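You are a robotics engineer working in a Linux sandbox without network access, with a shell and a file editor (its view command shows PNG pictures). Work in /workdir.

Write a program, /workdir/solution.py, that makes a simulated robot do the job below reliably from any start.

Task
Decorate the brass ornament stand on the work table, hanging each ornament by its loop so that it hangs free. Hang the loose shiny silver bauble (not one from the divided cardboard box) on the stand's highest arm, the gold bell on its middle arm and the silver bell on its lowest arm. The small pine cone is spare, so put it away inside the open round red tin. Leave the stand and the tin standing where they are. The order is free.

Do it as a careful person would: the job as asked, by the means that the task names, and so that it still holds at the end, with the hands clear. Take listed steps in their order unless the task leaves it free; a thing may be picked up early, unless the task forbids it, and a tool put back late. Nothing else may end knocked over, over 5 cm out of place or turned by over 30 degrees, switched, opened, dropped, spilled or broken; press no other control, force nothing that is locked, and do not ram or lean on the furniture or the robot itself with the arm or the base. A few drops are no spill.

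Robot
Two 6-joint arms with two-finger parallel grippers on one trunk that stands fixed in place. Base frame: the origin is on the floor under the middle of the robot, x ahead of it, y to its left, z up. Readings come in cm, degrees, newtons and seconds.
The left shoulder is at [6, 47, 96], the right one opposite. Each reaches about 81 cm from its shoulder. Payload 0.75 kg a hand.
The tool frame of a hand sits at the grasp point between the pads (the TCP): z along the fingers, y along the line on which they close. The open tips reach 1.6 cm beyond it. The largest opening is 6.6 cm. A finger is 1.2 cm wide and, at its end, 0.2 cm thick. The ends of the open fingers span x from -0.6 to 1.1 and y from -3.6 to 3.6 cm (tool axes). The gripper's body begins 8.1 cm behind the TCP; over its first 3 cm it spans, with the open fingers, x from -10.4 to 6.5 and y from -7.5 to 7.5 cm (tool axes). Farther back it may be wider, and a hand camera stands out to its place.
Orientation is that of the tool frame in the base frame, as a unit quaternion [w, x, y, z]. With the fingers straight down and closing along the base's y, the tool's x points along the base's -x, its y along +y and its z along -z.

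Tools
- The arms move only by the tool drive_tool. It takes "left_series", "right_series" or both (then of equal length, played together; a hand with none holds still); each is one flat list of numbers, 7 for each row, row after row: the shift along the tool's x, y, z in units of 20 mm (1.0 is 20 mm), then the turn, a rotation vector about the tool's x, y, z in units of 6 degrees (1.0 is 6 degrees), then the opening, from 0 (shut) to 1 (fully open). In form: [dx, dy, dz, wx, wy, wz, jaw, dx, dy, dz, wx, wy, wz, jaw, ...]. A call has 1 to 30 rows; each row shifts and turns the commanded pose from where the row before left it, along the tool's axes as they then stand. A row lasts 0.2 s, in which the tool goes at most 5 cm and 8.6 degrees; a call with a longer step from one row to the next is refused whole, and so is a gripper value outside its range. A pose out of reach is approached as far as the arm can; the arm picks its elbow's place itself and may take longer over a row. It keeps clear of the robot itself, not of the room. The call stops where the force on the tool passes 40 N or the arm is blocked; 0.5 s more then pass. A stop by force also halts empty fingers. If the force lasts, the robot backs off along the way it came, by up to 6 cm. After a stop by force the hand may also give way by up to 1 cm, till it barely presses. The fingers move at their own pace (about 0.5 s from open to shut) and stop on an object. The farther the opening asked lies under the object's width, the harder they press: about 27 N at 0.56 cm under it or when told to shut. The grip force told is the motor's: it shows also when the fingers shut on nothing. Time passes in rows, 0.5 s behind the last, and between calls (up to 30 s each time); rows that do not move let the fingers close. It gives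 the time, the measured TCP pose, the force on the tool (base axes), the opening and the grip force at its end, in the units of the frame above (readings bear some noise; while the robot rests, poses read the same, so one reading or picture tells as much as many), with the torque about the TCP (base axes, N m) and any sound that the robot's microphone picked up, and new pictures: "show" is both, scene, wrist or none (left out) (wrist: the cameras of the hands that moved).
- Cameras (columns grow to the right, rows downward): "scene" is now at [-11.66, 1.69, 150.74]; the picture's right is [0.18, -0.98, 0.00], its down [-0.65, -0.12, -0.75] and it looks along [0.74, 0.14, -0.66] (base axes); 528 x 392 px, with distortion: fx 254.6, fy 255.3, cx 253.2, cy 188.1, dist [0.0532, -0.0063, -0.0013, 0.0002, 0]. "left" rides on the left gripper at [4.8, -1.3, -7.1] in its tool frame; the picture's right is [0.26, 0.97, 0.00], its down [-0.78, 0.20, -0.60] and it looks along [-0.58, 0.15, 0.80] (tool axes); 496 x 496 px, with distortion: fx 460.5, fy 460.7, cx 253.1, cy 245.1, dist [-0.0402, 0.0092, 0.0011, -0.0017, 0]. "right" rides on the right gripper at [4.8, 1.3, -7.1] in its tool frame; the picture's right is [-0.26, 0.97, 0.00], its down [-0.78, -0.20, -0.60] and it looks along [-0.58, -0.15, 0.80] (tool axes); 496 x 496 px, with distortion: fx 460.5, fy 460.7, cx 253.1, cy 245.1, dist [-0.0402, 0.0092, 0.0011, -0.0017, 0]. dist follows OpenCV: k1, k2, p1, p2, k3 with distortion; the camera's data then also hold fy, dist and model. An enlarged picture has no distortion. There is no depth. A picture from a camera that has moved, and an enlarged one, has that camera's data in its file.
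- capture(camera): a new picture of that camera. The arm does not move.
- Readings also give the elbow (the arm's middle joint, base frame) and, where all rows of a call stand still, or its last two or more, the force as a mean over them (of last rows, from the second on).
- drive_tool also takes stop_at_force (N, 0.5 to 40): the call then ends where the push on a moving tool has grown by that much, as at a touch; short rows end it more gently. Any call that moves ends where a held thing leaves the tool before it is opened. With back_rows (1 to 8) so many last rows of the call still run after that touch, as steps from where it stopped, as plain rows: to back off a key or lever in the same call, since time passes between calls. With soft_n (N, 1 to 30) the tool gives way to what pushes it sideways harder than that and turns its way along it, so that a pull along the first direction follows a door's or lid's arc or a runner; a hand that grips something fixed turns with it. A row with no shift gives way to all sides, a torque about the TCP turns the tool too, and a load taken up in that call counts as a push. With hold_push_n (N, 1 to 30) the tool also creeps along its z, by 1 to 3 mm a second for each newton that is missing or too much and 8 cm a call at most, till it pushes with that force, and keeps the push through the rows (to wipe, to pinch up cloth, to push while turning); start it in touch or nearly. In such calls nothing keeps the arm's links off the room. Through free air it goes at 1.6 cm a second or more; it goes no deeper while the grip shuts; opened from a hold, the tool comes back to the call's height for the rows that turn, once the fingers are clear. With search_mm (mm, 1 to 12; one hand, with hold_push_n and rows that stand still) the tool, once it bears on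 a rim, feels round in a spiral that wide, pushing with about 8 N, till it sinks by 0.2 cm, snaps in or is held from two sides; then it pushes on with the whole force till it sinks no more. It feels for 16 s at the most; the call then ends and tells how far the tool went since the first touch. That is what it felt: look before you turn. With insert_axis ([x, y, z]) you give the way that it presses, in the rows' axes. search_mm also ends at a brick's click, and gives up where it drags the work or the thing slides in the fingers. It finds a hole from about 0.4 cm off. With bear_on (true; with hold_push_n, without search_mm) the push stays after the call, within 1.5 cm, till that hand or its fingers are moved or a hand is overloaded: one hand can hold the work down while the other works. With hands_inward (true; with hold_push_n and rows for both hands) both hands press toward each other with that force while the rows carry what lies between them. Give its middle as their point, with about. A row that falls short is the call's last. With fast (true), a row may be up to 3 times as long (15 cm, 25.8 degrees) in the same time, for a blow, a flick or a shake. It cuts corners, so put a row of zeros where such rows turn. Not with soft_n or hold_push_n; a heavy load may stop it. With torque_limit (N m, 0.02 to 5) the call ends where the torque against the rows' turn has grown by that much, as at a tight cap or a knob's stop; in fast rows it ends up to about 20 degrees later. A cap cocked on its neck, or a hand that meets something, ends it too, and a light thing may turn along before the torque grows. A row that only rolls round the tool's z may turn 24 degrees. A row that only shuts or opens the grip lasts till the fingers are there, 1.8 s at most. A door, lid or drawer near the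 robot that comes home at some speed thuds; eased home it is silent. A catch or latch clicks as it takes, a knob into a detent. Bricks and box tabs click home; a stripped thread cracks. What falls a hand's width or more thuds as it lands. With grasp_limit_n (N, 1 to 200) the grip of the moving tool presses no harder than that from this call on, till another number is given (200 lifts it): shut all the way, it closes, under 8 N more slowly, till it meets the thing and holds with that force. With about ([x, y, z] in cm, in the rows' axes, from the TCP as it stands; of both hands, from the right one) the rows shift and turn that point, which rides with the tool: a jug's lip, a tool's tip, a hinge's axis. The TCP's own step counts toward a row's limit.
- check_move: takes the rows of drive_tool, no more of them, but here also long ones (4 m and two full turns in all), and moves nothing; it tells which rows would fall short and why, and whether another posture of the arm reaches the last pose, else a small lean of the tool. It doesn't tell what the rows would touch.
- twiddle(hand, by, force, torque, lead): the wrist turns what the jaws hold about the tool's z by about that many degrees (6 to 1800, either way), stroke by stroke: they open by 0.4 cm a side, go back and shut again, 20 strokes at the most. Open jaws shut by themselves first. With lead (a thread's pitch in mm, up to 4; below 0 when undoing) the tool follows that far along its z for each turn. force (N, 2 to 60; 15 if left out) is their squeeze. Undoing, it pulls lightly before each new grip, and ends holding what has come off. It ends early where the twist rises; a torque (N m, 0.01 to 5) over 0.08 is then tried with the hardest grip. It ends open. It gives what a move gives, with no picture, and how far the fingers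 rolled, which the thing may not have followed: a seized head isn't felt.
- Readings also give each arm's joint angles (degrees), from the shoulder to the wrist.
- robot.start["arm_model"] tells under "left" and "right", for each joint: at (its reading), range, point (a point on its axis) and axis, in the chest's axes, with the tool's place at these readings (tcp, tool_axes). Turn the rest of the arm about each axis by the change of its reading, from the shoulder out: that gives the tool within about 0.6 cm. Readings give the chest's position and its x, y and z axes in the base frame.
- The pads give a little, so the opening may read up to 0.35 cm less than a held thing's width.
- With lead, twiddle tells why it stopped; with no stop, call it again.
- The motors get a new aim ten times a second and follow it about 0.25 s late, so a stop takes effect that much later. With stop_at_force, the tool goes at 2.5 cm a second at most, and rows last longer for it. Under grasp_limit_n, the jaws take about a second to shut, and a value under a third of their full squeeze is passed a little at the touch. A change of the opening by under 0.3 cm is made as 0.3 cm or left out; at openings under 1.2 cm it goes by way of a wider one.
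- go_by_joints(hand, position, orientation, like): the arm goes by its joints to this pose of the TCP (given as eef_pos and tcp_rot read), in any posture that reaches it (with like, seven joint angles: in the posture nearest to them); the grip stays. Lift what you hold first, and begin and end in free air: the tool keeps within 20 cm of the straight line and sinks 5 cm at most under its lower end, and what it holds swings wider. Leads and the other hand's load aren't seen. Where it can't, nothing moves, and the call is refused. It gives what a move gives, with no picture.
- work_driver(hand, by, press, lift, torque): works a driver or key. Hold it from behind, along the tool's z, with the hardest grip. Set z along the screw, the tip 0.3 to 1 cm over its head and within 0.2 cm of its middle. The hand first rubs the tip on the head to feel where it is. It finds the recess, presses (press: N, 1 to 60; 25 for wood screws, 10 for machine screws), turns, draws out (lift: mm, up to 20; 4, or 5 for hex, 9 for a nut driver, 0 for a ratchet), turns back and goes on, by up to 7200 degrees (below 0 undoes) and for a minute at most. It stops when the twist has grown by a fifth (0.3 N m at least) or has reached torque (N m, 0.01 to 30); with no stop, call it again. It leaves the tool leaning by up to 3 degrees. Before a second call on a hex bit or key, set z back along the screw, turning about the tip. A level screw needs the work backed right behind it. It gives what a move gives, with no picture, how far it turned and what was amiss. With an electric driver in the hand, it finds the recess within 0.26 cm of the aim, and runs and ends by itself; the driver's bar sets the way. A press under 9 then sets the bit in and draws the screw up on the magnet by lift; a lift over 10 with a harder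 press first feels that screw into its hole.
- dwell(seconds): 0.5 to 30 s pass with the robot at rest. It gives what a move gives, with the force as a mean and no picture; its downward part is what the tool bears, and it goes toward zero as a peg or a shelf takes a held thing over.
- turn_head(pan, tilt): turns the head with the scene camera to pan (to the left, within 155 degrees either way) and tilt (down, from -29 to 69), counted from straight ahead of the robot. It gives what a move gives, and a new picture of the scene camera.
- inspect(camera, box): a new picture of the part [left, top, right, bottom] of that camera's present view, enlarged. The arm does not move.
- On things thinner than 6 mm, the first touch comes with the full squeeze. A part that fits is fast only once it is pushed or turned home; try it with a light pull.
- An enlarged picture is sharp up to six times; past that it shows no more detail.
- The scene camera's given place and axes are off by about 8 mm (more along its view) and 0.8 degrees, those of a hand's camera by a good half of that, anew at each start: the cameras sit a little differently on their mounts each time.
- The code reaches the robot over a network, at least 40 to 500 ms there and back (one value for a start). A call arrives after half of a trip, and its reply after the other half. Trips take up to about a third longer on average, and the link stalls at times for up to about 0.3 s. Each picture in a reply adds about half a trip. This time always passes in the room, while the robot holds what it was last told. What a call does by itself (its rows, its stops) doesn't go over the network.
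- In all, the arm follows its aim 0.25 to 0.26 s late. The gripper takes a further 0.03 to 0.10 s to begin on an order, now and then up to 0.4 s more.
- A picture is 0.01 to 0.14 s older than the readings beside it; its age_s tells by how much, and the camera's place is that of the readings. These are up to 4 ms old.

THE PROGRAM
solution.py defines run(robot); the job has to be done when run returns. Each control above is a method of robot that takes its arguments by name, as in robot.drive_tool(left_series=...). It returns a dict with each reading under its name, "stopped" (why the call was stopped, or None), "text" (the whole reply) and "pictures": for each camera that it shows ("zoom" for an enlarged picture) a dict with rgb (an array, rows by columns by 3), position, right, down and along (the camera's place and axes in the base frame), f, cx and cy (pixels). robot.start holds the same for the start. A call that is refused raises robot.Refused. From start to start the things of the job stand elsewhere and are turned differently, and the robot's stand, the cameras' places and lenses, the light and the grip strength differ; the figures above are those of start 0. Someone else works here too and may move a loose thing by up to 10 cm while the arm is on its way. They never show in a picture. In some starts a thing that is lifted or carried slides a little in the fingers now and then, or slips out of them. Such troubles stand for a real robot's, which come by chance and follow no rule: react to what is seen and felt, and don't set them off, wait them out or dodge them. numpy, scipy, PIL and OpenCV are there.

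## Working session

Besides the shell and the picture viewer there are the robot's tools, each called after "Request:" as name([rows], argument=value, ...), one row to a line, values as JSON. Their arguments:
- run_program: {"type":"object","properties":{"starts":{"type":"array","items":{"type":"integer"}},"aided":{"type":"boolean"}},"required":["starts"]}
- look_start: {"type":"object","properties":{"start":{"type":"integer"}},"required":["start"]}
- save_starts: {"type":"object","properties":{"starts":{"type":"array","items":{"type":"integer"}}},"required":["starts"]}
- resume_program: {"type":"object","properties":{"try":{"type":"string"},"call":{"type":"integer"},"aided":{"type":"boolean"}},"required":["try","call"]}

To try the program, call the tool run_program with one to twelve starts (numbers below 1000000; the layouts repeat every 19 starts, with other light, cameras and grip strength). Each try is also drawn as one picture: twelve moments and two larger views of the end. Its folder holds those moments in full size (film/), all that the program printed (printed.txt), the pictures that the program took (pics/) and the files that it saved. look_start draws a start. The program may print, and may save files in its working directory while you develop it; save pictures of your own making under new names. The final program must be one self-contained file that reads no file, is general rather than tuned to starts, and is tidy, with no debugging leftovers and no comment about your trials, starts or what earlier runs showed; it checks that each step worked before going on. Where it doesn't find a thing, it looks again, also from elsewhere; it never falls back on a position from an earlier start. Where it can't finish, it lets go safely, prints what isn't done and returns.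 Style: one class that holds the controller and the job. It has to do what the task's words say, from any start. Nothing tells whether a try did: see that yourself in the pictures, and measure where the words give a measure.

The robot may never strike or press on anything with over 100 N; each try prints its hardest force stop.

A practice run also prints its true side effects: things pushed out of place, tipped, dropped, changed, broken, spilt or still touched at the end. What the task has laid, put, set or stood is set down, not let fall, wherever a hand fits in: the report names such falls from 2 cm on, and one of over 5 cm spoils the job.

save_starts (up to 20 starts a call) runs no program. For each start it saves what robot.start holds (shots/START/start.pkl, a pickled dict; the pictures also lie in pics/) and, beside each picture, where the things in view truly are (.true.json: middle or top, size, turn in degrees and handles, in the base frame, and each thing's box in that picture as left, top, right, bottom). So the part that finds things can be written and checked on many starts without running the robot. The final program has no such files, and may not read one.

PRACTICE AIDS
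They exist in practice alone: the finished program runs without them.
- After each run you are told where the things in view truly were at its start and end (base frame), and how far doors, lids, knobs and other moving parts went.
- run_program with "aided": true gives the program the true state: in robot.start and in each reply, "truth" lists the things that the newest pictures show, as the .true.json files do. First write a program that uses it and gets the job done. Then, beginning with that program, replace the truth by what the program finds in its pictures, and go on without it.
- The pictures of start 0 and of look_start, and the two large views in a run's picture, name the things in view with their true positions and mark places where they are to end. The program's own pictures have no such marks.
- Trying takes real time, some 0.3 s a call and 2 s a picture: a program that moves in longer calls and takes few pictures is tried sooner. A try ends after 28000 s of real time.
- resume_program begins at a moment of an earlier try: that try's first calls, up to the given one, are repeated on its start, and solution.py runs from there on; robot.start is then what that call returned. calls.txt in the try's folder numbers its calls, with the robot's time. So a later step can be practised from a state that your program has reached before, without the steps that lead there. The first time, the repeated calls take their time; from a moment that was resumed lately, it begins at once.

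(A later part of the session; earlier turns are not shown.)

```bash
cd /workdir && cat src/p1_base.py src/p3_arm.py && cat src/p5_job.py
```

```text
"""Hangs three ornaments on the brass stand and puts the spare pine cone into the tin.

Things are found by fitting their outlines to pictures. Pictures of the stand and of the fingers also
calibrate the arms and cameras. One hand carries, while the other hand's camera watches the loop.
Lengths are in cm, angles in radians, and poses are 4 x 4 frames in the robot's base frame.
"""
from itertools import product
from types import SimpleNamespace as Data

import cv2
import numpy as np
from numpy.linalg import inv, norm
from scipy.spatial.transform import Rotation

X, Y, Z = np.eye(3)
DEGREE = np.pi / 180


def altered(data, **changes):
    return Data(**{**vars(data), **changes})


# ---------------------------------------------------------------- frames

def unit(vector):
    return vector / norm(vector, axis=-1, keepdims=True)


def frame(place=(0, 0, 0), spin=(0, 0, 0)):
    """Frames from places and rotation vectors."""
    place, spin = np.broadcast_arrays(np.asarray(place, float), np.asarray(spin, float))
    pose = np.zeros(place.shape[:-1] + (4, 4))
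    pose[..., :3, :3] = Rotation.from_rotvec(np.array(spin).reshape(-1, 3)).as_matrix().reshape(place.shape + (3,))
    pose[..., :3, 3], pose[..., 3, 3] = place, 1
    return pose


def from_axes(place, *axes):
    pose = frame(place)
    pose[..., :3, :3] = np.stack(axes, -1)
    return pose


def about(axis, angle):
    return frame(spin=np.multiply.outer(angle, axis))


def around(pivot, spin):
    return frame(pivot, spin) @ frame(-pivot)


def place_of(pose):
    return pose[..., :3, 3]


def spin_of(pose):
    return Rotation.from_matrix(pose[..., :3, :3]).as_rotvec()


def apply(pose, points):
    return points @ np.swapaxes(pose[..., :3, :3], -1, -2) + place_of(pose)


def difference(pose, other, anchor):
    """The shift of an anchor point and the turn that lead from the other pose to this one."""
    return np.r_[apply(pose, anchor) - apply(other, anchor), spin_of(pose @ inv(other))]


def spread(shift, turn):
    """Six deviations from those of a shift (cm) and a turn (degrees)."""
    return np.r_[np.broadcast_to(shift, 3), np.broadcast_to(turn, 3) * DEGREE]


def grid(*ranges):
    return np.array(list(product(*ranges)), float).T


def circle(count):
    angle = np.arange(count) * 2 * np.pi / count
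    return np.column_stack([np.cos(angle), np.sin(angle), 0 * angle])


def balls(centres, radius):
    centres = np.reshape(centres, (-1, 3))
    return np.column_stack([centres, np.broadcast_to(radius, len(centres))])


def carried(pose, spheres):
    return balls(apply(pose, spheres[:, :3]), spheres[:, 3])


# ---------------------------------------------------------------- the arms

OTHER = {'left': 'right', 'right': 'left'}
SIDE = {'left': -1, 'right': 1}
UPPER_ARM, FOREARM, HAND_LENGTH, FULL_OPENING = np.array([5.95, 0, 30]), 30.0, 20.0, 6.6
UPPER_ARM_SLANT = np.arctan2(UPPER_ARM[0], UPPER_ARM[2])
LOWEST, HIGHEST = np.radians([[-170, -98, 20, -168, 10, -168], [170, 68.5, 160, 168, 120, 168]])
EASY, PARKED = np.radians([[-170, -98, 45, -168, 18, -168], [-25, -25, 85, 0, 95, 0]])
TRUNK = balls(np.linspace([4, -60, 74], [4, 60, 74], 13), 14)
FINGERS = slice(6, 14)


def shoulder(hand):
    return np.array([6.0, -47.0 * SIDE[hand], 96.0])


def links(hand, joints):
    """The frames of the upper arm, the forearm and the tool."""
    angles = np.moveaxis(joints * [SIDE[hand], 1, 1, SIDE[hand], 1, SIDE[hand]], -1, 0)
    upper = frame(shoulder(hand)) @ about(Z, angles[0]) @ about(Y, angles[1])
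    fore = upper @ frame(UPPER_ARM) @ about(Y, angles[2])
    wrist = fore @ frame(FOREARM * Z) @ about(Z, angles[3]) @ about(Y, angles[4]) @ about(Z, angles[5])
    return upper, fore, wrist @ frame(HAND_LENGTH * Z)


def solve(hand, tool):
    """The joint angles for tool poses, elbow up; out of reach, the elbow comes out straight."""
    wrist = apply(tool, -HAND_LENGTH * Z) - shoulder(hand)
    span, upper = norm(wrist, axis=-1), norm(UPPER_ARM)
    bend = np.arccos(np.clip((span ** 2 - upper ** 2 - FOREARM ** 2) / (2 * upper * FOREARM), -1, 1))
    waist = np.arctan2(wrist[..., 1], wrist[..., 0])
    lean = np.arccos(wrist[..., 2] / span) - np.arctan2(FOREARM * np.sin(bend), upper + FOREARM * np.cos(bend))
    rest = about(Y, -lean - bend) @ about(Z, -waist) @ tool
    return np.stack([SIDE[hand] * waist, lean - UPPER_ARM_SLANT, bend + UPPER_ARM_SLANT,
                     SIDE[hand] * np.arctan2(rest[..., 1, 2], rest[..., 0, 2]),
                     np.arccos(np.clip(rest[..., 2, 2], -1, 1)),
                     SIDE[hand] * np.arctan2(rest[..., 2, 1], -rest[..., 2, 0])], -1)


def strain(joints):
    """A cost that grows towards the ends of the joints' ranges and is infinite beyond them. A stretched elbow costs
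    too, since the joints' friction then reads as a large force."""
    room = np.minimum(joints - LOWEST, HIGHEST - joints) / (15 * DEGREE)
    stretch = np.maximum(58 - joints[..., 2] / DEGREE, 0) / 15
    return np.where((room > 0).all(-1), 2 * (np.maximum(1 - room, 0) ** 2).sum(-1) + 2 * stretch ** 2, np.inf)


def straight_way(hand, start, goal, shares):
    """Postures between two others in which the wrist turns evenly while the TCP keeps near the straight line."""
    path, (first, last) = start + shares * (goal - start), place_of(links(hand, np.array([start, goal]))[2])
    for _ in range(8):
        tools = links(hand, path)[2]
        shifted = frame(0.5 * (first + shares * (last - first) - place_of(tools))) @ tools
        path[:, :3] = solve(hand, shifted)[:, :3]
    return path


def lag(hand, joints):
    """How far the joints rest beyond their command, by weight and friction, after falling and after rising angles."""
    upper, fore, tool = links(hand, joints)
    levers = np.array([upper[:3, :3] @ unit(UPPER_ARM), fore[:3, 2], tool[:3, 2]]) @ np.cross(upper[:3, 1], Z)
    return np.radians([[0.15, levers @ [1.76, 1.94, 0.75] - 1.01, levers @ [0, 0.75, 0.07] + 0.05, 0.2, 0.35, 0.2],
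                       [-0.15, levers @ [0.57, 0.17, 0.2] - 0.72, levers @ [0, 0.49, 0.07] - 0.65, -0.2, -0.2, -0.2]])


def arm_boxes(hand, joints, opening, load=()):
    """An arm as rounded boxes (frames, half sizes, radii), with spheres in the tool frame as its load."""
    upper, fore, tool = links(hand, joints)
    parts = [([0, 0, -10.3], [3, 7.5, 2.2], 0), ([-6.6, 0, -11], [4.6, 2.6, 3], 0), ([0, 0, -17.5], [3.2, 3.2, 5.5], 0),
             ([4.35, 1.3 * SIDE[hand], -8.9], [2.35, 2, 2.1], 0)]
    for (near, far), side in product([(0, 1.5), (1.5, 3.2), (3.2, 5.5), (5.5, 9.7)], (-1, 1)):
        depth = 0.25 * near + 0.75 * far
        low = np.array([-0.17 - 0.345 * depth, opening / 2 + 0.095 * near, 1.6 - far])
        high = np.array([0.82 + 0.205 * depth, opening / 2 + min(0.16 + 0.425 * depth, 2.6), 1.6 - near])
        parts.append(((low + high) / 2 * [1, side, 1], (high - low) / 2, 0))
    parts += [(sphere[:3], [0, 0, 0], sphere[3]) for sphere in load]
    centres, halves, radii = zip(*parts)
    limbs = np.stack([upper @ frame(0.75 * UPPER_ARM, UPPER_ARM_SLANT * Y), fore @ frame(FOREARM / 2 * Z)], -3)
    return Data(frames=np.concatenate([limbs, tool[..., None, :, :] @ frame(centres)], -3),
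                halves=np.vstack([7.5 * Z, 15 * Z, halves]), radii=np.r_[4.5, 4, radii])


def arm_balls(hand, joints):
    """Generous spheres round an arm, for the other one to keep away from."""
    upper, fore, tool = links(hand, joints)
    hand_points = np.array([[0, 0, -15], [0, 5, -10], [0, -5, -10], [-7, 0, -11], [4, 0, -9], [0, 0, -2]])
    return balls(np.vstack([np.linspace(place_of(upper), place_of(fore), 4), apply(tool, hand_points),
                            np.linspace(place_of(fore), apply(fore, FOREARM * Z), 5)[1:]]), 7.5)


def clearance(boxes, spheres, floor):
    """The least distance from an arm's boxes to the spheres and the table top, which the fingers may come closer to."""
    axes, places = boxes.frames[..., :3, :3].astype(np.float32), place_of(boxes.frames).astype(np.float32)
    outside = np.abs(spheres[:, :3].astype(np.float32) @ axes - places[..., None, :] @ axes)
    outside = np.maximum(outside - boxes.halves[:, None].astype(np.float32), 0)
    gaps = np.sqrt(np.einsum('...i,...i', outside, outside)) - spheres[:, 3].astype(np.float32)
    heights = places[..., 2] - (np.abs(axes[..., 2, :]) * boxes.halves).sum(-1) - floor
    heights[..., FINGERS] += np.minimum(2 * heights[..., FINGERS] - 0.9, 1.3)
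    return (np.minimum(gaps.min(-1), heights) - boxes.radii).min(-1)


def hidden(eyes, points, boxes):
    """Whether one of the boxes lies between an eye and a point."""
    back, halves = inv(boxes.frames), boxes.halves + boxes.radii[:, None] + 0.15
    start, end = (np.einsum('bij,...j->...bi', back[:, :3, :3], ends) + place_of(back) for ends in (eyes, points))
    low, high = ((side * halves - start) / (end - start + 1e-9) for side in (-1, 1))
    enter, leave = np.minimum(low, high).max(-1), np.maximum(low, high).min(-1)
    return ((enter < leave) & (enter > 0) & (enter < 1)).any(-1)


def cubes(spheres):
    return Data(frames=frame(spheres[:, :3]), halves=0 * spheres[:, :3], radii=spheres[:, 3])


def joined(*sets):
    return Data(**{key: np.concatenate([vars(boxes)[key] for boxes in sets]) for key in vars(sets[0])})


def resampled(path, lengths, shares):
    """The rows of a path at shares of its length; `lengths` are those of its legs."""
    travelled = np.r_[0, np.cumsum(lengths + 1e-9)]
    return np.column_stack([np.interp(shares * travelled[-1], travelled, column) for column in path.T])


# ---------------------------------------------------------------- the job

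OFFSETS = {'left': slice(0, 6), 'right': slice(6, 12)}
MOUNTS = {'left': slice(12, 18), 'right': slice(18, 24), 'scene': slice(24, 30)}
STAND_POSE, WOBBLE = slice(30, 34), slice(34, 40)
WORKPLACE, NUDGE = np.array([55.0, 0, 84]), np.array([0.15, 0.15, 0, DEGREE])
HANG_AT, ENTRY_AT, HANG_DEPTH = 7.8, 13.5, LOOP_RADIUS - WIRE_RADIUS - ROD_RADIUS
THREAD_HEIGHT, RELEASE_HEIGHT = 0.4, 0.5 - HANG_DEPTH
APPROACH, NEAR, LIFT, GRIP_FORCE = 6.5, 4.5, 7.0, 14
TRAVEL_PACE, CARRY_PACE, FINE_PACE = 4.0, 3.0, 0.8
MOST_TRIES, DIRECT_COST = 12, 22


class Decorator:
    """The controller and the job. A step that fails raises RuntimeError, and the thing is tried afresh."""

    def __init__(self, robot):
        self.robot, self.reading = robot, dict(robot.start)
        self.command, self.held = dict.fromkeys(OTHER), dict.fromkeys(OTHER)
        self.jaw, self.in_step = dict.fromkeys(OTHER, FULL_OPENING), dict.fromkeys(OTHER, False)
        self.rising = {hand: np.zeros(6, int) for hand in OTHER}
        self.extra_lag = {hand: np.zeros((2, 6)) for hand in OTHER}
        self.mount = {hand: inv(self.read_tool(hand)) @ make_view(robot.start['pictures'][hand]).pose for hand in OTHER}
        self.scene = make_view(robot.start['pictures']['scene'])
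        joint_deviations = np.radians([1.2, 1.2, 1.5, 3, 3, 3])
        self.covariance = np.diag(np.r_[joint_deviations, joint_deviations, spread(0.45, 0.5), spread(0.45, 0.5),
                                        spread(1.0, 0.8), 0, 0, 1.0, 0, np.zeros(6)] ** 2)
        self.state = np.zeros(40)
        self.state[STAND_POSE] = 0, 0, TABLE_HEIGHT, 0
        self.stand_found, self.homes = False, []
        self.tin, *self.ornaments = self.things = [
            Data(name=name, shape=shape, arm=arm, tints=tints, pose=None, placed=False, done=False, tries=0)
            for name, shape, arm, *tints in THINGS]

    # ------------------------------------------------------------ readings and the calibrated model

    def call(self, control, **arguments):
        try:
            reply = getattr(self.robot, control)(**arguments)
        except self.robot.Refused as refusal:
            raise RuntimeError(f'{control} was refused: {refusal}') from refusal
        self.reading.update(reply)
        return reply

    def read_tool(self, hand):
        quaternion = np.roll(self.reading[f'{hand}_tcp_rot'], -1)
        return frame(self.reading[f'{hand}_eef_pos'], Rotation.from_quat(quaternion).as_rotvec())

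    def joints(self, hand):
        return solve(hand, self.read_tool(hand))

    def opening(self, hand):
        return self.reading[f'{hand}_gripper_width']

    def true_joints(self, hand, joints=None):
        return (self.joints(hand) if joints is None else joints) + self.state[OFFSETS[hand]]

    def tool(self, hand, joints=None):
        return links(hand, self.true_joints(hand, joints))[2]

    def joints_for(self, hand, tool):
        return solve(hand, tool) - self.state[OFFSETS[hand]]

    def stand(self, state=None):
        x, y, z, yaw = (self.state if state is None else state)[STAND_POSE]
        return frame([x, y, z], yaw * Z)

    def table(self):
        return place_of(self.stand())[2]

    def ground(self, places):
        """The spots below places, on the table or on the foot of the stand."""
        foot = np.interp(norm(places[..., :2] - place_of(self.stand())[:2], axis=-1), (1.6, 6, 9), (1.8, 1, 0))
        return places * [1, 1, 0] + np.multiply.outer(self.table() + foot, Z)

    def spot_under(self, shape, pose):
        return self.ground(apply(pose, shape.middle))

    def clutter(self, without=None):
        """Spheres for the stand and for the things that are known to rest or hang somewhere."""
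        things = [thing for thing in self.things if thing.pose is not None and thing is not without]
        return np.vstack([carried(self.stand(), STAND.solid)]
                         + [carried(thing.pose, solid_of(thing.shape)) for thing in things])

    def obstacles(self, hand, without=None):
        return np.vstack([TRUNK, arm_balls(OTHER[hand], self.true_joints(OTHER[hand])), self.clutter(without)])

    def load(self, hand):
        """Spheres in the tool frame for what a hand holds."""
        thing = self.held[hand]
        return carried(thing.grip, solid_of(thing.shape)) if thing else ()

    def room(self, hand, joints, opening, spheres, load=()):
        """The clearance of an arm in each posture."""
        flat = self.true_joints(hand, joints).reshape(-1, 6)
        return np.concatenate([clearance(arm_boxes(hand, part, opening, load), spheres, self.table())
                               for part in np.array_split(flat, len(flat) // 200 + 1)]).reshape(joints.shape[:-1])

    # ------------------------------------------------------------ moving

    def jump(self, hand, joints):
        """Goes to a posture by an absolute order, after which the commanded pose is known exactly."""
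        tool = links(hand, joints)[2]
        self.command[hand] = None
        reply = self.call('go_by_joints', hand=hand, position=place_of(tool).tolist(),
                          orientation=np.roll(Rotation.from_matrix(tool[:3, :3]).as_quat(), 1).tolist(),
                          like=np.insert(np.degrees(joints), 2, 0).tolist())
        if reply['stopped']:
            raise RuntimeError(f"the {hand} arm stopped: {reply['stopped']}")
        self.command[hand], self.in_step[hand] = joints, True

    def legs(self, hand, path):
        """The lengths of a path's legs in cm, turns counted as the rows' limits weigh them."""
        tools = links(hand, path)[2]
        steps = inv(tools[..., :-1, :, :]) @ tools[..., 1:, :, :]
        turns = np.arccos(np.clip(np.trace(steps, axis1=-2, axis2=-1) / 2 - 1, -1, 1))
        return np.max([norm(place_of(steps), axis=-1), 32 * turns, 25 * np.abs(np.diff(path, axis=-2)).max(-1)], 0)

    def drive(self, hand, commands, **options):
        """Sends commanded postures as rows, with more between those far apart; gives the reason of a stop, if any."""
        path = np.vstack([self.joints(hand) if self.command[hand] is None else self.command[hand], commands])
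        counts = (self.legs(hand, path) / 4.4).astype(int) + 1
        path = np.vstack([path[0]] + [np.linspace(a, b, count + 1)[1:] for a, b, count in zip(path, path[1:], counts)])
        tools = links(hand, path)[2]
        steps = inv(tools[:-1]) @ tools[1:]
        rows = np.column_stack([place_of(steps) / 2, spin_of(steps) / (6 * DEGREE),
                                np.full(len(steps), self.jaw[hand] / FULL_OPENING)])
        for first in range(0, len(rows), 30):
            part = rows[first:first + 30]
            stop = self.call('drive_tool', **{f'{hand}_series': part.ravel().tolist()}, **options)['stopped']
            self.command[hand] = None if stop else path[first + len(part)]
            if stop:
                self.in_step[hand] = False
                return stop
        return None

    def follow(self, hand, path, pace, patience=3):
        """Eases along a path of postures. The command leads each joint by its lag, which is learnt from the result.

        Friction alone can stop a call by force, so the way is taken up again where the hand is clear of everything."""
        path = np.vstack([self.joints(hand), path])
        legs = self.legs(hand, path)
        time = np.linspace(0, 1, int(1.4 * legs.sum() / pace) + 3)
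        aims = resampled(path, legs, time ** 2 * (3 - 2 * time))
        commands = []
        for index, aim in enumerate(aims):
            trend = aims[min(index + 2, len(aims) - 1)] - aims[max(index - 1, 0)]
            self.rising[hand] = np.where(np.abs(trend) > 0.05 * DEGREE, trend > 0, self.rising[hand])
            commands.append(aim - np.choose(self.rising[hand], lag(hand, aim) + self.extra_lag[hand]))
        stop = self.drive(hand, commands + commands[-1:])
        if not stop:
            self.extra_lag[hand][self.rising[hand], range(6)] += 0.6 * (self.joints(hand) - aims[-1])
            self.extra_lag[hand] = np.clip(self.extra_lag[hand], -2.5 * DEGREE, 2.5 * DEGREE)
            return
        room = self.room(hand, self.joints(hand), self.opening(hand), self.obstacles(hand))
        if 'force' not in stop or not patience or room < 0.5:
            raise RuntimeError(f'the {hand} arm stopped: {stop}')
        self.follow(hand, aims[np.argmin(norm(aims - self.joints(hand), axis=1)):], 0.7 * pace, patience - 1)

    def settle(self, hand, tool, tolerance):
        for _ in range(3):
            if norm(place_of(self.tool(hand)) - place_of(tool)) < tolerance:
                return
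            self.follow(hand, self.joints_for(hand, tool), FINE_PACE)

    def glide(self, hand, tool, pace=FINE_PACE):
        """Moves the tool along a straight line."""
        start = self.tool(hand)
        steps = np.outer(np.linspace(0, 1, 13)[1:], difference(tool, start, 0 * Z))
        path = self.joints_for(hand, frame(place_of(start) + steps[:, :3], steps[:, 3:]) @ frame(spin=spin_of(start)))
        if np.any((path < LOWEST - 6 * DEGREE) | (path > HIGHEST + 4 * DEGREE)):
            raise RuntimeError(f'the {hand} arm cannot reach that far')
        self.follow(hand, path, pace)

    def travel(self, hand, goal, margin=3.5):
        """Moves to a posture along a curve that is bent at random until it keeps clear of everything.

        A load goes as straight as it can, so that it stays above the table."""
        start, spheres, thing = self.joints(hand), self.obstacles(hand), self.held[hand]
        time = np.linspace(0, 1, 44)[:, None]
        direct = straight_way(hand, start, goal, time) if thing else start + time * (goal - start)
        line = place_of(links(hand, direct)[2])
        limits = np.min([EASY, start, goal], 0), np.max([HIGHEST, start, goal], 0)
        weights = np.hstack([3 * time * (1 - time) ** 2, 3 * time ** 2 * (1 - time)])
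        random, best = np.random.default_rng(0), Data(bends=np.zeros((2, 6)), cost=np.inf)
        for turn, (scatter, count) in enumerate([(0, 1)] + [(0.5, 30), (0.25, 30), (0.12, 30)] * 5):
            bends = best.bends + scatter * random.normal(size=(count, 2, 6))
            paths = np.clip(direct + weights @ bends, *limits)
            room = self.room(hand, paths, self.opening(hand), spheres, self.load(hand))
            run = np.insert(np.cumsum(self.legs(hand, paths), 1), 0, 0, 1)
            need = np.minimum(np.minimum(room[:, :1] + 0.2 * run, room[:, -1:] + 0.2 * (run[:, -1:] - run)), margin)
            lack = ((need - room) / np.maximum(need, 1)).max(1)
            astray = norm(place_of(links(hand, paths)[2]) - line, axis=-1).mean(1) if thing else 0
            costs = 10 * np.maximum(lack - 0.1, 0) + run[:, -1] / 40 + astray / 8
            pick = np.argmin(costs)
            if costs[pick] < best.cost:
                best = Data(bends=bends[pick], cost=costs[pick], path=paths[pick], lack=lack[pick])
            if best.lack < 0.15 and turn % 3 == 0:
                break
        if best.lack > 0.5:
            raise RuntimeError(f'the {hand} arm has no free way')
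        self.follow(hand, best.path[1:], CARRY_PACE if thing else TRAVEL_PACE)

    def park(self, hand):
        if np.abs(self.joints(hand) - PARKED).max() > 5 * DEGREE:
            self.travel(hand, PARKED)
        if not self.in_step[hand]:
            self.jump(hand, PARKED)

    def set_jaw(self, hand, opening):
        self.jaw[hand] = min(opening, FULL_OPENING)
        resting = self.joints(hand) if self.command[hand] is None else self.command[hand]
        stop = self.drive(hand, [resting] * 6, grasp_limit_n=GRIP_FORCE)
        if stop:
            raise RuntimeError(f'the {hand} hand stopped: {stop}')

    # ------------------------------------------------------------ looking and calibrating

    def camera_pose(self, view, state):
        pose = view.mount @ frame(*np.split(state[MOUNTS[view.camera]], 2)) @ frame(*np.split(state[WOBBLE], 2))
        if view.camera == 'scene':
            return pose
        return links(view.camera, view.joints + state[OFFSETS[view.camera]])[2] @ pose

    def calibrated(self, view, camera):
        view.camera, view.mount = camera, self.mount.get(camera, view.pose)
        view.joints = self.joints(camera) if camera in OTHER else None
        view.pose = self.camera_pose(view, self.state)
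        view.boxes = joined(*(arm_boxes(hand, self.true_joints(hand), self.opening(hand)) for hand in OTHER))
        return view

    def look(self, hand):
        return self.calibrated(make_view(self.call('capture', camera=hand)['pictures'][hand]), hand)

    def zoom(self, middle, width, tiles=1):
        """An enlarged view from the head, `width` cm wide at a place, put together of tiles by tiles pictures."""
        size = np.array(self.scene.rgb.shape[1::-1])
        scale = np.clip(size[0] * tiles * norm(middle - place_of(self.scene.pose)) / (width * self.scene.f), tiles, 6)
        corner = np.clip(project(self.scene, middle) - size * tiles / scale / 2, 0, size * (1 - tiles / scale))
        whole = Data(rgb=np.zeros((size[1] * tiles, size[0] * tiles, 3), np.uint8), pose=self.scene.pose,
                     f=self.scene.f * scale, centre=(self.scene.centre - corner) * scale)
        for place in grid(range(tiles), range(tiles)).T:
            box = np.r_[corner + place * size / scale - 2, corner + (place + 1) * size / scale + 2]
            box = np.clip(box, 0, np.tile(size, 2)).round().astype(int).tolist()
            tile = make_view(self.call('inspect', camera='scene', box=box)['pictures']['zoom'])
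            ratio = whole.f / tile.f
            warp = np.column_stack([ratio * np.eye(2), whole.centre - ratio * tile.centre])
            cv2.warpAffine(tile.rgb, warp, whole.rgb.shape[1::-1], whole.rgb, cv2.INTER_CUBIC, cv2.BORDER_TRANSPARENT)
        return self.calibrated(whole, 'scene')

    def learn(self, view, found, model, wobble):
        """Corrects the calibration and the view by a fitted pose that model(state) should give (an iterated Kalman
        update). `wobble` is the error that this view has on its own. An unlikely fit is turned down."""
        def residual(state):
            expected = view.pose @ inv(self.camera_pose(view, state)) @ model(state)
            return difference(expected, found.pose, found.shape.middle)

        covariance, state = self.covariance.copy(), self.state
        covariance[WOBBLE, WOBBLE] = np.diag(wobble ** 2)
        noise = 2 * found.covariance + np.diag(spread(0.05, [0.15, 0.15, 0.5]) ** 2)
        for _ in range(3):
            error = residual(state)
            slopes = np.column_stack([residual(state + 1e-5 * step) - error for step in np.eye(len(state))]) / 1e-5
            error = error + slopes @ (self.state - state)
            weight = inv(slopes @ covariance @ slopes.T + noise)
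            gain = covariance @ slopes.T @ weight
            state = self.state - gain @ error
        if error @ weight @ error > 45:
            return False
        view.pose = self.camera_pose(view, state)
        self.state, self.covariance = state, covariance - gain @ slopes @ covariance
        self.state[WOBBLE] = self.covariance[WOBBLE] = self.covariance[:, WOBBLE] = 0
        if view.camera in OTHER:
            self.covariance[OFFSETS[view.camera], OFFSETS[view.camera]] += np.eye(6) * (0.05 * DEGREE) ** 2
        return True

    def learn_from_fingers(self, hand, view):
        tool, bare = self.tool(hand), altered(view, boxes=None)
        guesses = frame(np.outer(np.arange(-1.5, 1.6, 0.25), view.pose[:3, 2])) @ tool
        found = locate([bare], make_fingers(self.opening(hand)), guesses, 1.6, 30, spread(0.8, 1.5), tool)
        return found.share > 0.65 and self.learn(
            bare, found, lambda state: links(hand, view.joints + state[OFFSETS[hand]])[2], spread(0.03, 0.1))

    def learn_from_stand(self, view, roughly=False):
        """Finds the stand in a view, which may be several degrees off while an arm is known but roughly."""
        stand, along = self.stand(), view.pose[:3, 2]
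        roll, depth = grid(range(-10, 11, 2), (-1.5, 0, 1.5)) if roughly else grid((-1, 0, 1), (0,))
        guesses = frame(np.outer(depth, along)) @ around(place_of(view.pose), np.outer(roll * DEGREE, along)) @ stand
        reach, deviations = (8, spread(4, 6)) if roughly else (1.5, spread(1.5, 4))
        found = locate([view], STAND, guesses, reach, STAND.density, deviations, stand)
        wobble = spread(0.15, 0.25) if view.camera in OTHER else spread(0.1, 0.1)
        return found.share > 0.5 and found.seen > 0.15 and self.learn(view, found, self.stand, wobble)

    def viewpoints(self, hand, target, distances, slopes, margin, avoid=()):
        """Postures from which a hand's camera faces a target: their joints, eyes and costs."""
        distance, bearing, slope, roll = grid(distances, range(0, 360, 10), slopes, (-50, -25, 0, 25, 50))
        cameras = (frame(target) @ about(Z, bearing * DEGREE) @ about(Y, (90 + slope) * DEGREE)
                   @ about(Z, (90 + roll) * DEGREE) @ frame(np.outer(-distance, Z)))
        mount = self.mount[hand] @ frame(*np.split(self.state[MOUNTS[hand]], 2))
        kept, joints, costs = self.feasible(hand, [cameras @ inv(mount)], distance / 10, [FULL_OPENING],
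                                            np.vstack([self.obstacles(hand), *avoid]), margin, 2.0 * margin)
        if not len(kept):
            raise RuntimeError(f'the {hand} hand has no place to look from')
        return Data(joints=joints[:, 0], eyes=place_of(cameras[kept]), costs=costs)

    def visit(self, hand, options, more_costs, margin=3.5):
        """Goes to the cheapest of the viewpoints, and gives its eye."""
        pick = np.argmin(options.costs + more_costs)
        self.travel(hand, options.joints[pick], margin)
        return options.eyes[pick]

    def calibrate(self, hand):
        """Looks at the stand from unlike postures until three views have been of use."""
        visited, useful = [], 0
        for _ in range(8):
            options = self.viewpoints(hand, apply(self.stand(), 19 * Z), (38, 44), range(0, 71, 10), 5)
            costs = sum(5 * np.exp(-((options.joints - joints) ** 2).sum(1) / 1.5) for joints in visited)
            self.visit(hand, options, costs + 0.3 * norm(options.joints - self.joints(hand), axis=1), margin=8)
            visited.append(self.joints(hand))
            view = self.look(hand)
            self.learn_from_fingers(hand, view)
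            if self.learn_from_stand(self.calibrated(view, hand), roughly=True):
                useful += 1
            else:
                self.track_stand(self.zoom(WORKPLACE, 100, 2))
            if useful == 3:
                return self.park(hand)
        raise RuntimeError(f'the {hand} hand does not see the stand')
```

```bash
cd /workdir && cat src/p4_vis.py; cat dev/g1.py; cat dev/build.sh; ls runs | tail -30
```

```text
# ---------------------------------------------------------------- pictures

OPPONENT = np.array([[1 / 3, 0.7, -0.4], [1 / 3, 0, 0.8], [1 / 3, -0.7, -0.4]], np.float32)
CONTRAST, CELL, SLACK = 0.03, 8, 0.15


def make_view(picture):
    """A picture as a pinhole view, whose pose has the axes right, down and along."""
    rgb = np.ascontiguousarray(picture['rgb'], np.uint8)
    f, cx, cy = picture['f'], picture['cx'], picture['cy']
    if 'dist' in picture:
        lens, ideal = (np.array([[f, 0, cx], [0, fy, cy], [0, 0, 1]]) for fy in (picture['fy'], f))
        maps = cv2.initUndistortRectifyMap(lens, np.array(picture['dist'], float), None, ideal, rgb.shape[1::-1],
                                           cv2.CV_32FC1)
        rgb = cv2.remap(rgb, *maps, cv2.INTER_CUBIC, borderMode=cv2.BORDER_REPLICATE)
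    pose = from_axes(picture['position'], picture['right'], picture['down'], picture['along'])
    return Data(rgb=rgb, pose=frame(place_of(pose), spin_of(pose)), f=f, centre=np.array([cx, cy]), boxes=None)


def project(view, points):
    local = apply(inv(view.pose), points)
    return view.centre + view.f * local[..., :2] / np.maximum(local[..., 2:], 1.0)


def ray(view, pixel):
    return unit(view.pose[:3, :3] @ np.r_[pixel - view.centre, view.f])


def in_sight(view, points):
    pixels = project(view, points)
    inside = ((pixels > 3) & (pixels < np.array(view.rgb.shape[1::-1]) - 4)).all(-1)
    return inside if view.boxes is None else inside & ~hidden(place_of(view.pose), points, view.boxes)


def patch(view, middle, radius, density):
    """The part of a view round a place, turned to face it and scaled to `density` pixels a cm there."""
    eye = place_of(view.pose)
    along = unit(middle - eye)
    right = unit(np.cross(view.pose[:3, 1], along))
    pose = from_axes(eye, right, np.cross(along, right), along)
    f, half = density * norm(middle - eye), int(radius * density)
    source = np.array([[view.f, 0, view.centre[0]], [0, view.f, view.centre[1]], [0, 0, 1]])
    warp = source @ (inv(view.pose) @ pose)[:3, :3] @ inv([[f, 0, half], [0, f, half], [0, 0, 1]])
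    image = view.rgb.astype(np.float32)
    if view.f > f:
        image = cv2.GaussianBlur(image, (0, 0), 0.4 * view.f / f)
    size, back = (2 * half + 1,) * 2, cv2.WARP_INVERSE_MAP
    rgb = cv2.warpPerspective(image, warp, size, flags=cv2.INTER_LINEAR | back, borderMode=cv2.BORDER_REPLICATE)
    clear = cv2.warpPerspective(np.ones(image.shape[:2], np.uint8), warp, size, flags=cv2.INTER_NEAREST | back)
    return Data(rgb=rgb, tones=cv2.GaussianBlur(np.log(rgb + 25) @ OPPONENT, (0, 0), 0.7), pose=pose, f=f, whole=view,
                centre=np.array([half, half], float), clear=cv2.erode(clear, np.ones((5, 5), np.uint8)), maps=None,
                lines=None)


def sample(image, pixels):
    flat = np.asarray(pixels, np.float32).reshape(len(pixels), -1, 2)
    values = cv2.remap(image, flat, None, cv2.INTER_LINEAR, borderMode=cv2.BORDER_REPLICATE)
    return values.reshape(pixels.shape[:-1] + image.shape[2:])


# ---------------------------------------------------------------- outlines

def beside_ball(shape, points, eye):
    """Whether points, from the middle of a shape's ball, show clear of it: on a mirror, any wire seems to fit."""
    sight = unit(points - eye)
    return not shape.ball or norm(points - sight * (points * sight).sum(-1, keepdims=True), axis=-1) > shape.ball + 0.25


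def outline(shape, eye):
    """Points, tangents and rod radii (0 at a plain edge) of what an eye sees of a shape, in the shape's frame."""
    bearing, distance = np.arctan2(eye[1], eye[0]), np.hypot(eye[0], eye[1]) + 1e-6
    profile, sides = shape.profile, np.diff(shape.profile, axis=0)
    normals = unit(sides[:, ::-1] * [1, -1])
    facing = normals[:, 0] * profile[:-1, 0] - normals[:, 1] * (eye[2] - profile[:-1, 1])
    limits = np.arccos(np.clip(facing / (np.maximum(normals[:, 0], 1e-6) * distance), -1, 1))
    points, tangents = [], []
    for start, side, limit in zip(profile, sides, limits):
        count = round(norm(side) / shape.pitch)
        if 0 < limit < np.pi and count and start[0] + side[0] / 2 > 0.1:
            along = start + np.outer((np.arange(count) + 0.5) / count, side)
            for angle in (bearing - limit, bearing + limit):
                plane = np.array([[np.cos(angle), np.sin(angle), 0], Z])
                points.append(along @ plane)
                tangents.append(np.tile(unit(side) @ plane, (count, 1)))
    for index, (radius, height) in enumerate(profile[1:-1], 1):
        low, high = sorted(limits[index - 1:index + 1])
        low = 0 if index in shape.creases else low
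        convex = sides[index - 1, 0] * sides[index, 1] > sides[index - 1, 1] * sides[index, 0]
        count = round((high - low) * radius / shape.pitch) if convex else 0
        angle = low + (np.arange(count) + 0.5) / max(count, 1) * (high - low)
        angle = bearing + np.r_[angle, -angle]
        points.append(np.column_stack([radius * np.cos(angle), radius * np.sin(angle), height + 0 * angle]))
        tangents.append(np.column_stack([-np.sin(angle), np.cos(angle), 0 * angle]))
    if shape.ball:
        towards, sine = unit(eye), min(shape.ball / norm(eye), 0.95)
        across = unit(np.cross(towards, [0.31, 0.52, 0.79]))
        rim = circle(72) @ [across, np.cross(towards, across), towards]
        points.append(shape.ball * (sine * towards + np.sqrt(1 - sine ** 2) * rim))
        tangents.append(np.cross(towards, rim))
    points, tangents = np.vstack(points + [shape.wires[0]]), np.vstack(tangents + [shape.wires[1]])
    radii = np.r_[np.zeros(len(points) - len(shape.wires[2])), shape.wires[2]]
    sight = points[:, None] + unit(eye - points)[:, None] * np.linspace(0.4, 8, 20)[:, None]
    wall = np.interp(sight[..., 2], profile[:, 1], profile[:, 0], left=0, right=0)
    inside = (np.hypot(sight[..., 0], sight[..., 1]) < wall - 0.06) | (norm(sight, axis=-1) < (shape.ball or 0) - 0.06)
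    seen = ~inside.any(1) & ((radii == 0) | beside_ball(shape, points, eye))
    return points[seen], tangents[seen], radii[seen]


def drawn(part, shape, pose):
    """The outline in a patch: points, pixels, unit normals, half widths (0 at a plain edge) and what is in sight."""
    eye = place_of(part.pose)
    points, tangents, radii = outline(shape, apply(inv(pose), eye))
    points, ahead = apply(pose, points), apply(pose, points + 0.05 * tangents)
    pixels = project(part, points)
    normals = unit(project(part, ahead) - pixels + 1e-9)[:, ::-1] * [1, -1]
    widths = radii * part.f / np.maximum((points - eye) @ part.pose[:3, 2], 1)
    return points, pixels, normals, widths, in_sight(part.whole, points)


def edge_maps(part):
    """How clearly an edge of each of eight directions passes near each pixel; clutter counts nothing."""
    if part.maps is None:
        dx, dy = (cv2.Sobel(part.tones, cv2.CV_32F, *order, scale=1 / 8) for order in ((1, 0), (0, 1)))
        xx, xy, yy = (cv2.GaussianBlur((a * b).sum(-1), (0, 0), 0.8) for a, b in ((dx, dx), (dx, dy), (dy, dy)))
        total, maps = xx + yy, []
        gain = np.sqrt(total) / (np.sqrt(total) + CONTRAST) * part.clear
        for angle in np.arange(8) * np.pi / 4:
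            agreement = ((xx - yy) * np.float32(np.cos(angle)) + 2 * xy * np.float32(np.sin(angle))) / (total + 1e-7)
            maps.append(cv2.dilate(gain * np.maximum(agreement, 0) ** 2, np.ones((3, 3), np.uint8)))
        mean = np.mean(maps, 0)
        part.maps = [cv2.GaussianBlur(layer - mean, (0, 0), 0.8) for layer in maps]
    return part.maps


def slide(part, shape, pose, reach):
    """Slides an outline over a patch by up to `reach` pixels; gives the best score and its pixel shift."""
    _, pixels, normals, widths, _ = drawn(part, shape, pose)
    thick = widths > 2
    flank = (widths * thick)[:, None] * normals
    pixels, normals = np.vstack([pixels + flank, (pixels - flank)[thick]]), np.vstack([normals, normals[thick]])
    layers = np.round(np.arctan2(normals[:, 1], normals[:, 0]) * 8 / np.pi).astype(int) % 8
    maps, size = edge_maps(part), len(part.tones)
    total = np.zeros((2 * reach + 1,) * 2, np.float32)
    for (x, y), layer in zip(np.round(pixels).astype(int) - reach, layers):
        left, top, right, bottom = max(x, 0), max(y, 0), min(x + len(total), size), min(y + len(total), size)
        if left < right and top < bottom:
            total[top - y:bottom - y, left - x:right - x] += maps[layer][top:bottom, left:right]
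    _, score, _, where = cv2.minMaxLoc(total)
    return score / max(len(pixels), 1), np.array(where, float) - reach


def edge_profiles(part, pixels, normals, widths, offsets):
    """The strength (0 to 1) of the expected edge, rod or wire at offsets along each normal."""
    across = normals[:, None, None]
    along = across[..., ::-1] * [1, -1] * np.array([-1.5, 0, 1.5])[:, None]

    def slope(shift):
        spots = pixels[:, None, None] + across * (offsets + shift[:, None])[:, :, None, None] + along
        return (sample(part.tones, spots + 0.6 * across) - sample(part.tones, spots - 0.6 * across)).mean(2) / 1.2

    half = np.where(widths > 0, np.maximum(widths, 1.2), 0)
    near, far = slope(-half), slope(half)
    pair = np.sqrt(norm(near, axis=-1) * norm(far, axis=-1))
    ridge = np.sqrt(np.maximum(-(near * far).sum(-1), 0))
    strength = np.where(((widths > 0) & (widths < 2))[:, None], ridge, pair)
    return strength / (strength + CONTRAST)


def openness(part, poses):
    """What a loop's match is worth: one that is seen edge on fits any straight line."""
    return np.minimum(0.4 + 2 * np.abs(poses[..., :3, 1] @ part.pose[:3, 2]), 1)


def loop_scores(part, shape, poses):
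    """How well the loop lies on thin lines in a patch, for each of many poses."""
    span, across = np.arange(len(part.tones)) - part.centre[0], circle(16)[:8, :2]
    along = across[:, ::-1] * [1, -1]
    if part.lines is None:
        maps = [edge_profiles(part, part.centre + np.outer(span, tangent), np.tile(normal, (len(span), 1)),
                              np.ones(len(span)), span) for normal, tangent in zip(across, along)]
        maps = [np.clip(2.5 * cv2.dilate(layer, np.ones((1, 3), np.uint8)) - 0.5, 0, 1) for layer in maps]
        part.lines = np.array([layer - cv2.blur(layer, (21, 5)) for layer in maps])
    points, places = shape.wires[0][::2] @ poses[:, :3, :3].swapaxes(1, 2), poses[:, None, :3, 3]
    pixels = project(part, points + places) - part.centre
    clear = beside_ball(shape, points, place_of(part.pose) - places)
    sides = np.roll(pixels, -1, 1) - np.roll(pixels, 1, 1)
    layers = np.round(np.arctan2(sides[..., 0], -sides[..., 1]) * 8 / np.pi).astype(int) % 8
    rows, columns = (np.clip((pixels * axes[layers]).sum(-1) + len(span) / 2, 0, len(span) - 1).astype(int)
                     for axes in (along, across))
    return (clear * part.lines[layers, rows, columns]).mean(1) * openness(part, poses)


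def match_edges(part, shape, pose, reach):
    """For each outline point: its pixel distance to the nearest edge, that edge's strength, how the distance
    changes with the pose, whether it belongs to a wire, and what it is worth (nothing where it is out of sight)."""
    points, pixels, normals, widths, visible = drawn(part, shape, pose)
    offsets = np.arange(-2 * reach - 1, 2 * reach + 1.1, 0.5)
    strength = edge_profiles(part, pixels, normals, widths, offsets)
    before, here, after = strength[:, :-2], strength[:, 1:-1], strength[:, 2:]
    peaks = here * ((here >= before) & (here > after))
    best = np.arange(len(points)), np.argmax(peaks * np.exp(-0.5 * (offsets[1:-1] / reach) ** 2), 1)
    bend = np.minimum(before[best] + after[best] - 2 * here[best], -1e-6)
    errors = offsets[1:-1][best[1]] + np.clip(0.25 * (before[best] - after[best]) / bend, -0.25, 0.25)
    local = apply(inv(part.pose), points)
    depth = np.maximum(local[:, 2:], 1)
    slopes = np.hstack([normals, -(normals * local[:, :2]).sum(1, keepdims=True) / depth]) * part.f / depth
    slopes = slopes @ part.pose[:3, :3].T
    rows = np.hstack([slopes, np.cross(points - apply(pose, shape.middle), slopes)])
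    worth = visible * np.where(widths > 0, openness(part, pose) if shape.loop else 1, 1)
    return errors, peaks[best] * visible, rows, widths > 0, worth


def fit(parts, shape, pose, expected, deviations):
    """Draws a pose onto the edges in one or two patches, held to an expected one by six deviations (shift, turn).
    The second patch may be out of line with the first by a little slack.

    Gives the pose, its covariance, a score, the share of the outline that is in sight, the share of that which lies
    on edges, and that share for the wires alone, in the patch that shows them best."""
    weight, slack = np.diag(np.r_[deviations, [SLACK] * 3] ** -2), np.zeros(3)
    for reach in (6, 4, 3, 2, 1.5, 1.2, 1.2):
        matches = [match_edges(part, shape, frame(index * slack) @ pose, reach) for index, part in enumerate(parts)]
        errors, strength, rows, wire, worth = (np.concatenate(column) for column in zip(*matches))
        second = np.arange(len(rows)) >= len(matches[0][0])
        rows = np.hstack([rows, rows[:, :3] * second[:, None]])
        strayed, step = np.r_[difference(pose, expected, shape.middle), slack], np.zeros(9)
        for _ in range(4):
            weights = strength ** 2 / (1 + ((errors - rows @ step) / (0.45 * reach)) ** 2) ** 2
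            normal = rows.T @ (rows * weights[:, None]) + weight
            step = np.linalg.solve(normal, rows.T @ (weights * errors) - weight @ strayed)
        pose, slack = frame(step[:3]) @ around(apply(pose, shape.middle), step[3:6]) @ pose, slack + step[6:]
    support = worth * np.clip(strength * 2.5 - 0.5, 0, 1) * np.exp(-0.5 * (errors / 0.8) ** 2)
    count = np.sum(~wire) + len(parts) * len(shape.wires[0])
    return Data(pose=pose, covariance=inv(normal)[:6, :6], parts=parts, shape=shape, slack=slack,
                score=(support - (0.2 + 0.15 * wire) * worth).sum() / count - 0.004 * strayed @ weight @ strayed,
                seen=np.mean(worth > 0), share=support.sum() / (worth.sum() + 5),
                wire_share=max(support[own].sum() / (worth[own].sum() + 5) for own in (wire & second, wire & ~second)))


def turn_loop(found, expected, deviations):
    """Tries a fit's loop in the directions that the body's outline does not tell apart; gives the best fit."""
    leans = found.pose @ found.shape.leans
    if expected is None:
        leans = leans[np.abs(leans[:, 2, 2] - found.pose[2, 2]) < 0.15]
    else:
        leans = leans[leans[:, :3, 2] @ found.pose[:3, 2] > np.cos(3 * deviations[5])]
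    poses = (leans[:, None] @ about(Z, np.arange(-90, 90, 10) * DEGREE)).reshape(-1, 4, 4)

    def turns(pose):
        return np.arccos(np.clip(np.einsum('...ij,ij', poses[:, :3, :3], pose[:3, :3]) / 2 - 0.5, -1, 1))

    scores, fits = -0.05 * turns(found.pose), []
    for index, part in enumerate(found.parts):
        scores += loop_scores(part, found.shape, frame(index * found.slack) @ poses)
    for _ in range(2 + len(found.parts)):
        pose = poses[np.argmax(scores)]
        scores[turns(pose) < 15 * DEGREE] = -np.inf
        fits.append(fit(found.parts, found.shape, pose, pose if expected is None else expected, deviations))
    return max(fits + [found], key=lambda each: each.score + 0.02 * (each is found))


def candidates(view, shape, guesses, reach, density, resting):
    """Slides each guess over a view by up to `reach` cm; gives the resulting (score, pose) pairs, best first.

    Resting things keep their height; others swing round the eye, as they would if the camera were turned."""
    eye, middles = place_of(view.pose), apply(guesses, shape.middle)
    part = patch(view, middles.mean(0), shape.size + reach + norm(np.ptp(middles, axis=0)) / 2, density)
    found = []
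    for guess, middle in zip(guesses, middles):
        score, shift = slide(part, shape, guess, round(reach * density))
        line = ray(part, project(part, middle) + shift)
        if resting and line[2] < -0.15:
            found.append((score, frame(eye + line * (middle[2] - eye[2]) / line[2] - middle) @ guess))
        else:
            found.append((score, around(eye, np.cross(unit(middle - eye), line)) @ guess))
    return sorted(found, key=lambda pair: -pair[0])


def locate(views, shape, guesses, reach, density, deviations, expected=None, tries=4):
    """The best fit of a shape near the guesses. With no expected pose, it is taken to rest as they do."""
    starts = [pose for view in views
              for _, pose in candidates(view, shape, guesses, reach, max(density / 2, 4), expected is None)[:tries]]
    fits = []
    for pose in starts + list(guesses if len(guesses) == 1 else ()):
        parts = [patch(view, apply(pose, shape.middle), shape.size + 1.5, density) for view in views]
        fits.append(fit(parts, shape, pose, pose if expected is None else expected, deviations))
    found = max(fits, key=lambda each: each.score)
    unsure = shape.loop and deviations[5] > 5 * DEGREE
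    return turn_loop(found, expected, deviations) if unsure and found.share > 0.25 else found


def resting_deviations(pose):
    """How far a thing may be from a resting pose in which it stands, leans on something or lies."""
    if pose[2, 2] > np.cos(5 * DEGREE):
        return spread([3, 3, 0.25], [1, 1, 30])
    return spread([3, 3, 0.3], [5, 5, 30]) if pose[2, 2] > 0.9 else spread([3, 3, 0.25], 10)


def resting_at(shape, rests, spot):
    """Resting poses, moved so that the shape's middle is above a spot on the table."""
    return frame(spot - apply(rests, shape.middle) * [1, 1, 0]) @ rests


def grounded(shape, pose):
    """The pose, raised or lowered until the shape's body touches the height zero."""
    rims = shape.profile @ [-norm(pose[2, :2]), pose[2, 2]]
    return frame(-(pose[2, 3] + min(rims.min(), -(shape.ball or 0))) * Z) @ pose


def locate_resting(view, shape, spot, reach, density, last=None):
    """The best fit of a shape that rests near a spot in any of its ways. Most likely, it rests as in its last pose,
    or else in its first way."""
    ways = shape.rests if last is None else [grounded(shape, last)[None]] + shape.rests
    fits = [locate([view], shape, resting_at(shape, rests, spot), reach, density, resting_deviations(rests[0]), tries=2)
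            for rests in ways]
    return fits[np.argmax([found.score - 0.04 * index for index, found in enumerate(fits)])]


def blindness(eyes, shape, pose, shun):
    """A cost for eyes that see a shape's loop edge on or against its body, or are near those to be shunned."""
    _, facing, along = np.abs(unit(apply(pose, shape.loop * Z) - eyes) @ pose[:3, :3]).T
    return (8 * np.maximum(0.8 - facing, 0) ** 2 + (40 if shape.ball else 10) * np.maximum(along - 0.6, 0) ** 2
            + sum(6 * np.exp(-((eyes - eye) ** 2).sum(1) / 150) for eye in shun))


def is_clear(found):
    return found.seen > 0.5 and found.share > (0.5 if found.wire_share > 0.5 or not found.shape.loop else 0.6)


def tint(view, shape, pose):
    """By how much a shape's body is brighter, warmer and greener than what lies round it."""
    part = patch(view, apply(pose, shape.middle), shape.size + 3, 6)
    _, pixels, _, widths, _ = drawn(part, shape, pose)
    body = cv2.fillConvexPoly(0 * part.clear, cv2.convexHull(pixels[widths == 0].round().astype(np.int32)), 1)
    inside, outside = (cv2.distanceTransform(mask, cv2.DIST_L2, 3) for mask in (body, 1 - body))
    return np.median(part.tones[inside > 2], 0) - np.median(part.tones[outside > 4], 0)


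def has_tint(view, thing, pose):
    colour = tint(view, thing.shape, pose)
    return np.all((thing.tints[0] < colour) & (colour < thing.tints[1]))


def is_filled(view, tin):
    """Whether something that is not red shows in the opening of the tin."""
    disc = np.vstack([radius * circle(round(12 * radius)) for radius in np.arange(0.5, 4.6, 0.5)])
    points, part = apply(tin, disc + 5.4 * Z), patch(view, apply(tin, TIN.middle), TIN.size + 1, 8)
    return np.mean(in_sight(view, points) & (sample(part.tones, project(part, points))[:, 2] > -0.15)) > 0.08


def search(view, shape, spots, guesses, plausible, ground):
    """The best plausible fit of a resting shape within a cell's reach of the spots that are in sight, or None."""
    density, tried, fits = min(shape.density, 10), [], []
    hits = [hit for spot in spots[in_sight(view, spots + shape.middle / 2)]
            for hit in candidates(view, shape, resting_at(shape, guesses, spot), 0.6 * CELL, min(density, 8), True)[:1]]
    for _, pose in sorted(hits, key=lambda hit: -hit[0])[:30]:
        spot = np.r_[apply(pose, shape.middle)[:2], spots[0, 2]]
        if len(tried) < 4 and all(norm(spot - other) > 3 for other in tried) and plausible(pose):
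            tried.append(spot)
            found = locate_resting(view, shape, ground(spot), 2.5, density)
            if is_clear(found) and plausible(found.pose):
                fits.append(found)
    return max(fits, key=lambda found: found.score, default=None)


exec(open('/workdir/dev/lib.py').read())
import types
def load(run, who):
    out=[]
    for r in pickle.load(open(f'/workdir/runs/{run}/rec.pkl','rb')):
        if r['kind']=='locate' and r['who']==who:
            for v in r['views']:
                if v.rgb.ndim<3: v.rgb=cv2.imdecode(v.rgb,1)
            r['shape']=globals()[r['shape'][0]]; r['run']=run; out.append(r)
    return out
if __name__=='__main__':
    cases=[]
    for s in (0,8,4,1):
        for r in load(f'009_start{s}','measure_grip'):
            if r['args'][1]==2:
                cases.append(dict(run=r['run'],n=r['n'],views=r['views'],shape='BELL' if r['shape'] is BELL else 'BAUBLE',expected=r['args'][4],truth=r['truth'],stand=r['stand']))
    print(len(cases)); pickle.dump(cases,open('/workdir/dev/grip_cases.pkl','wb'))
#!/bin/bash
cd /workdir; cat src/p[1-7]*.py > solution.py; for f in "$@"; do cat dev/$f.py >> solution.py; done; python3 -m py_compile solution.py; wc -l solution.py
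015_start58
015_start59
016_start119
016_start124
016_start125
016_start126
016_start127
016_start128
016_start129
016_start130
016_start131
016_start132
016_start133
016_start134
017_start119
017_start126
017_start128
017_start134
018_start135
018_start136
018_start137
018_start138
018_start139
018_start140
018_start141
018_start142
018_start143
018_start144
018_start145
018_start146
```

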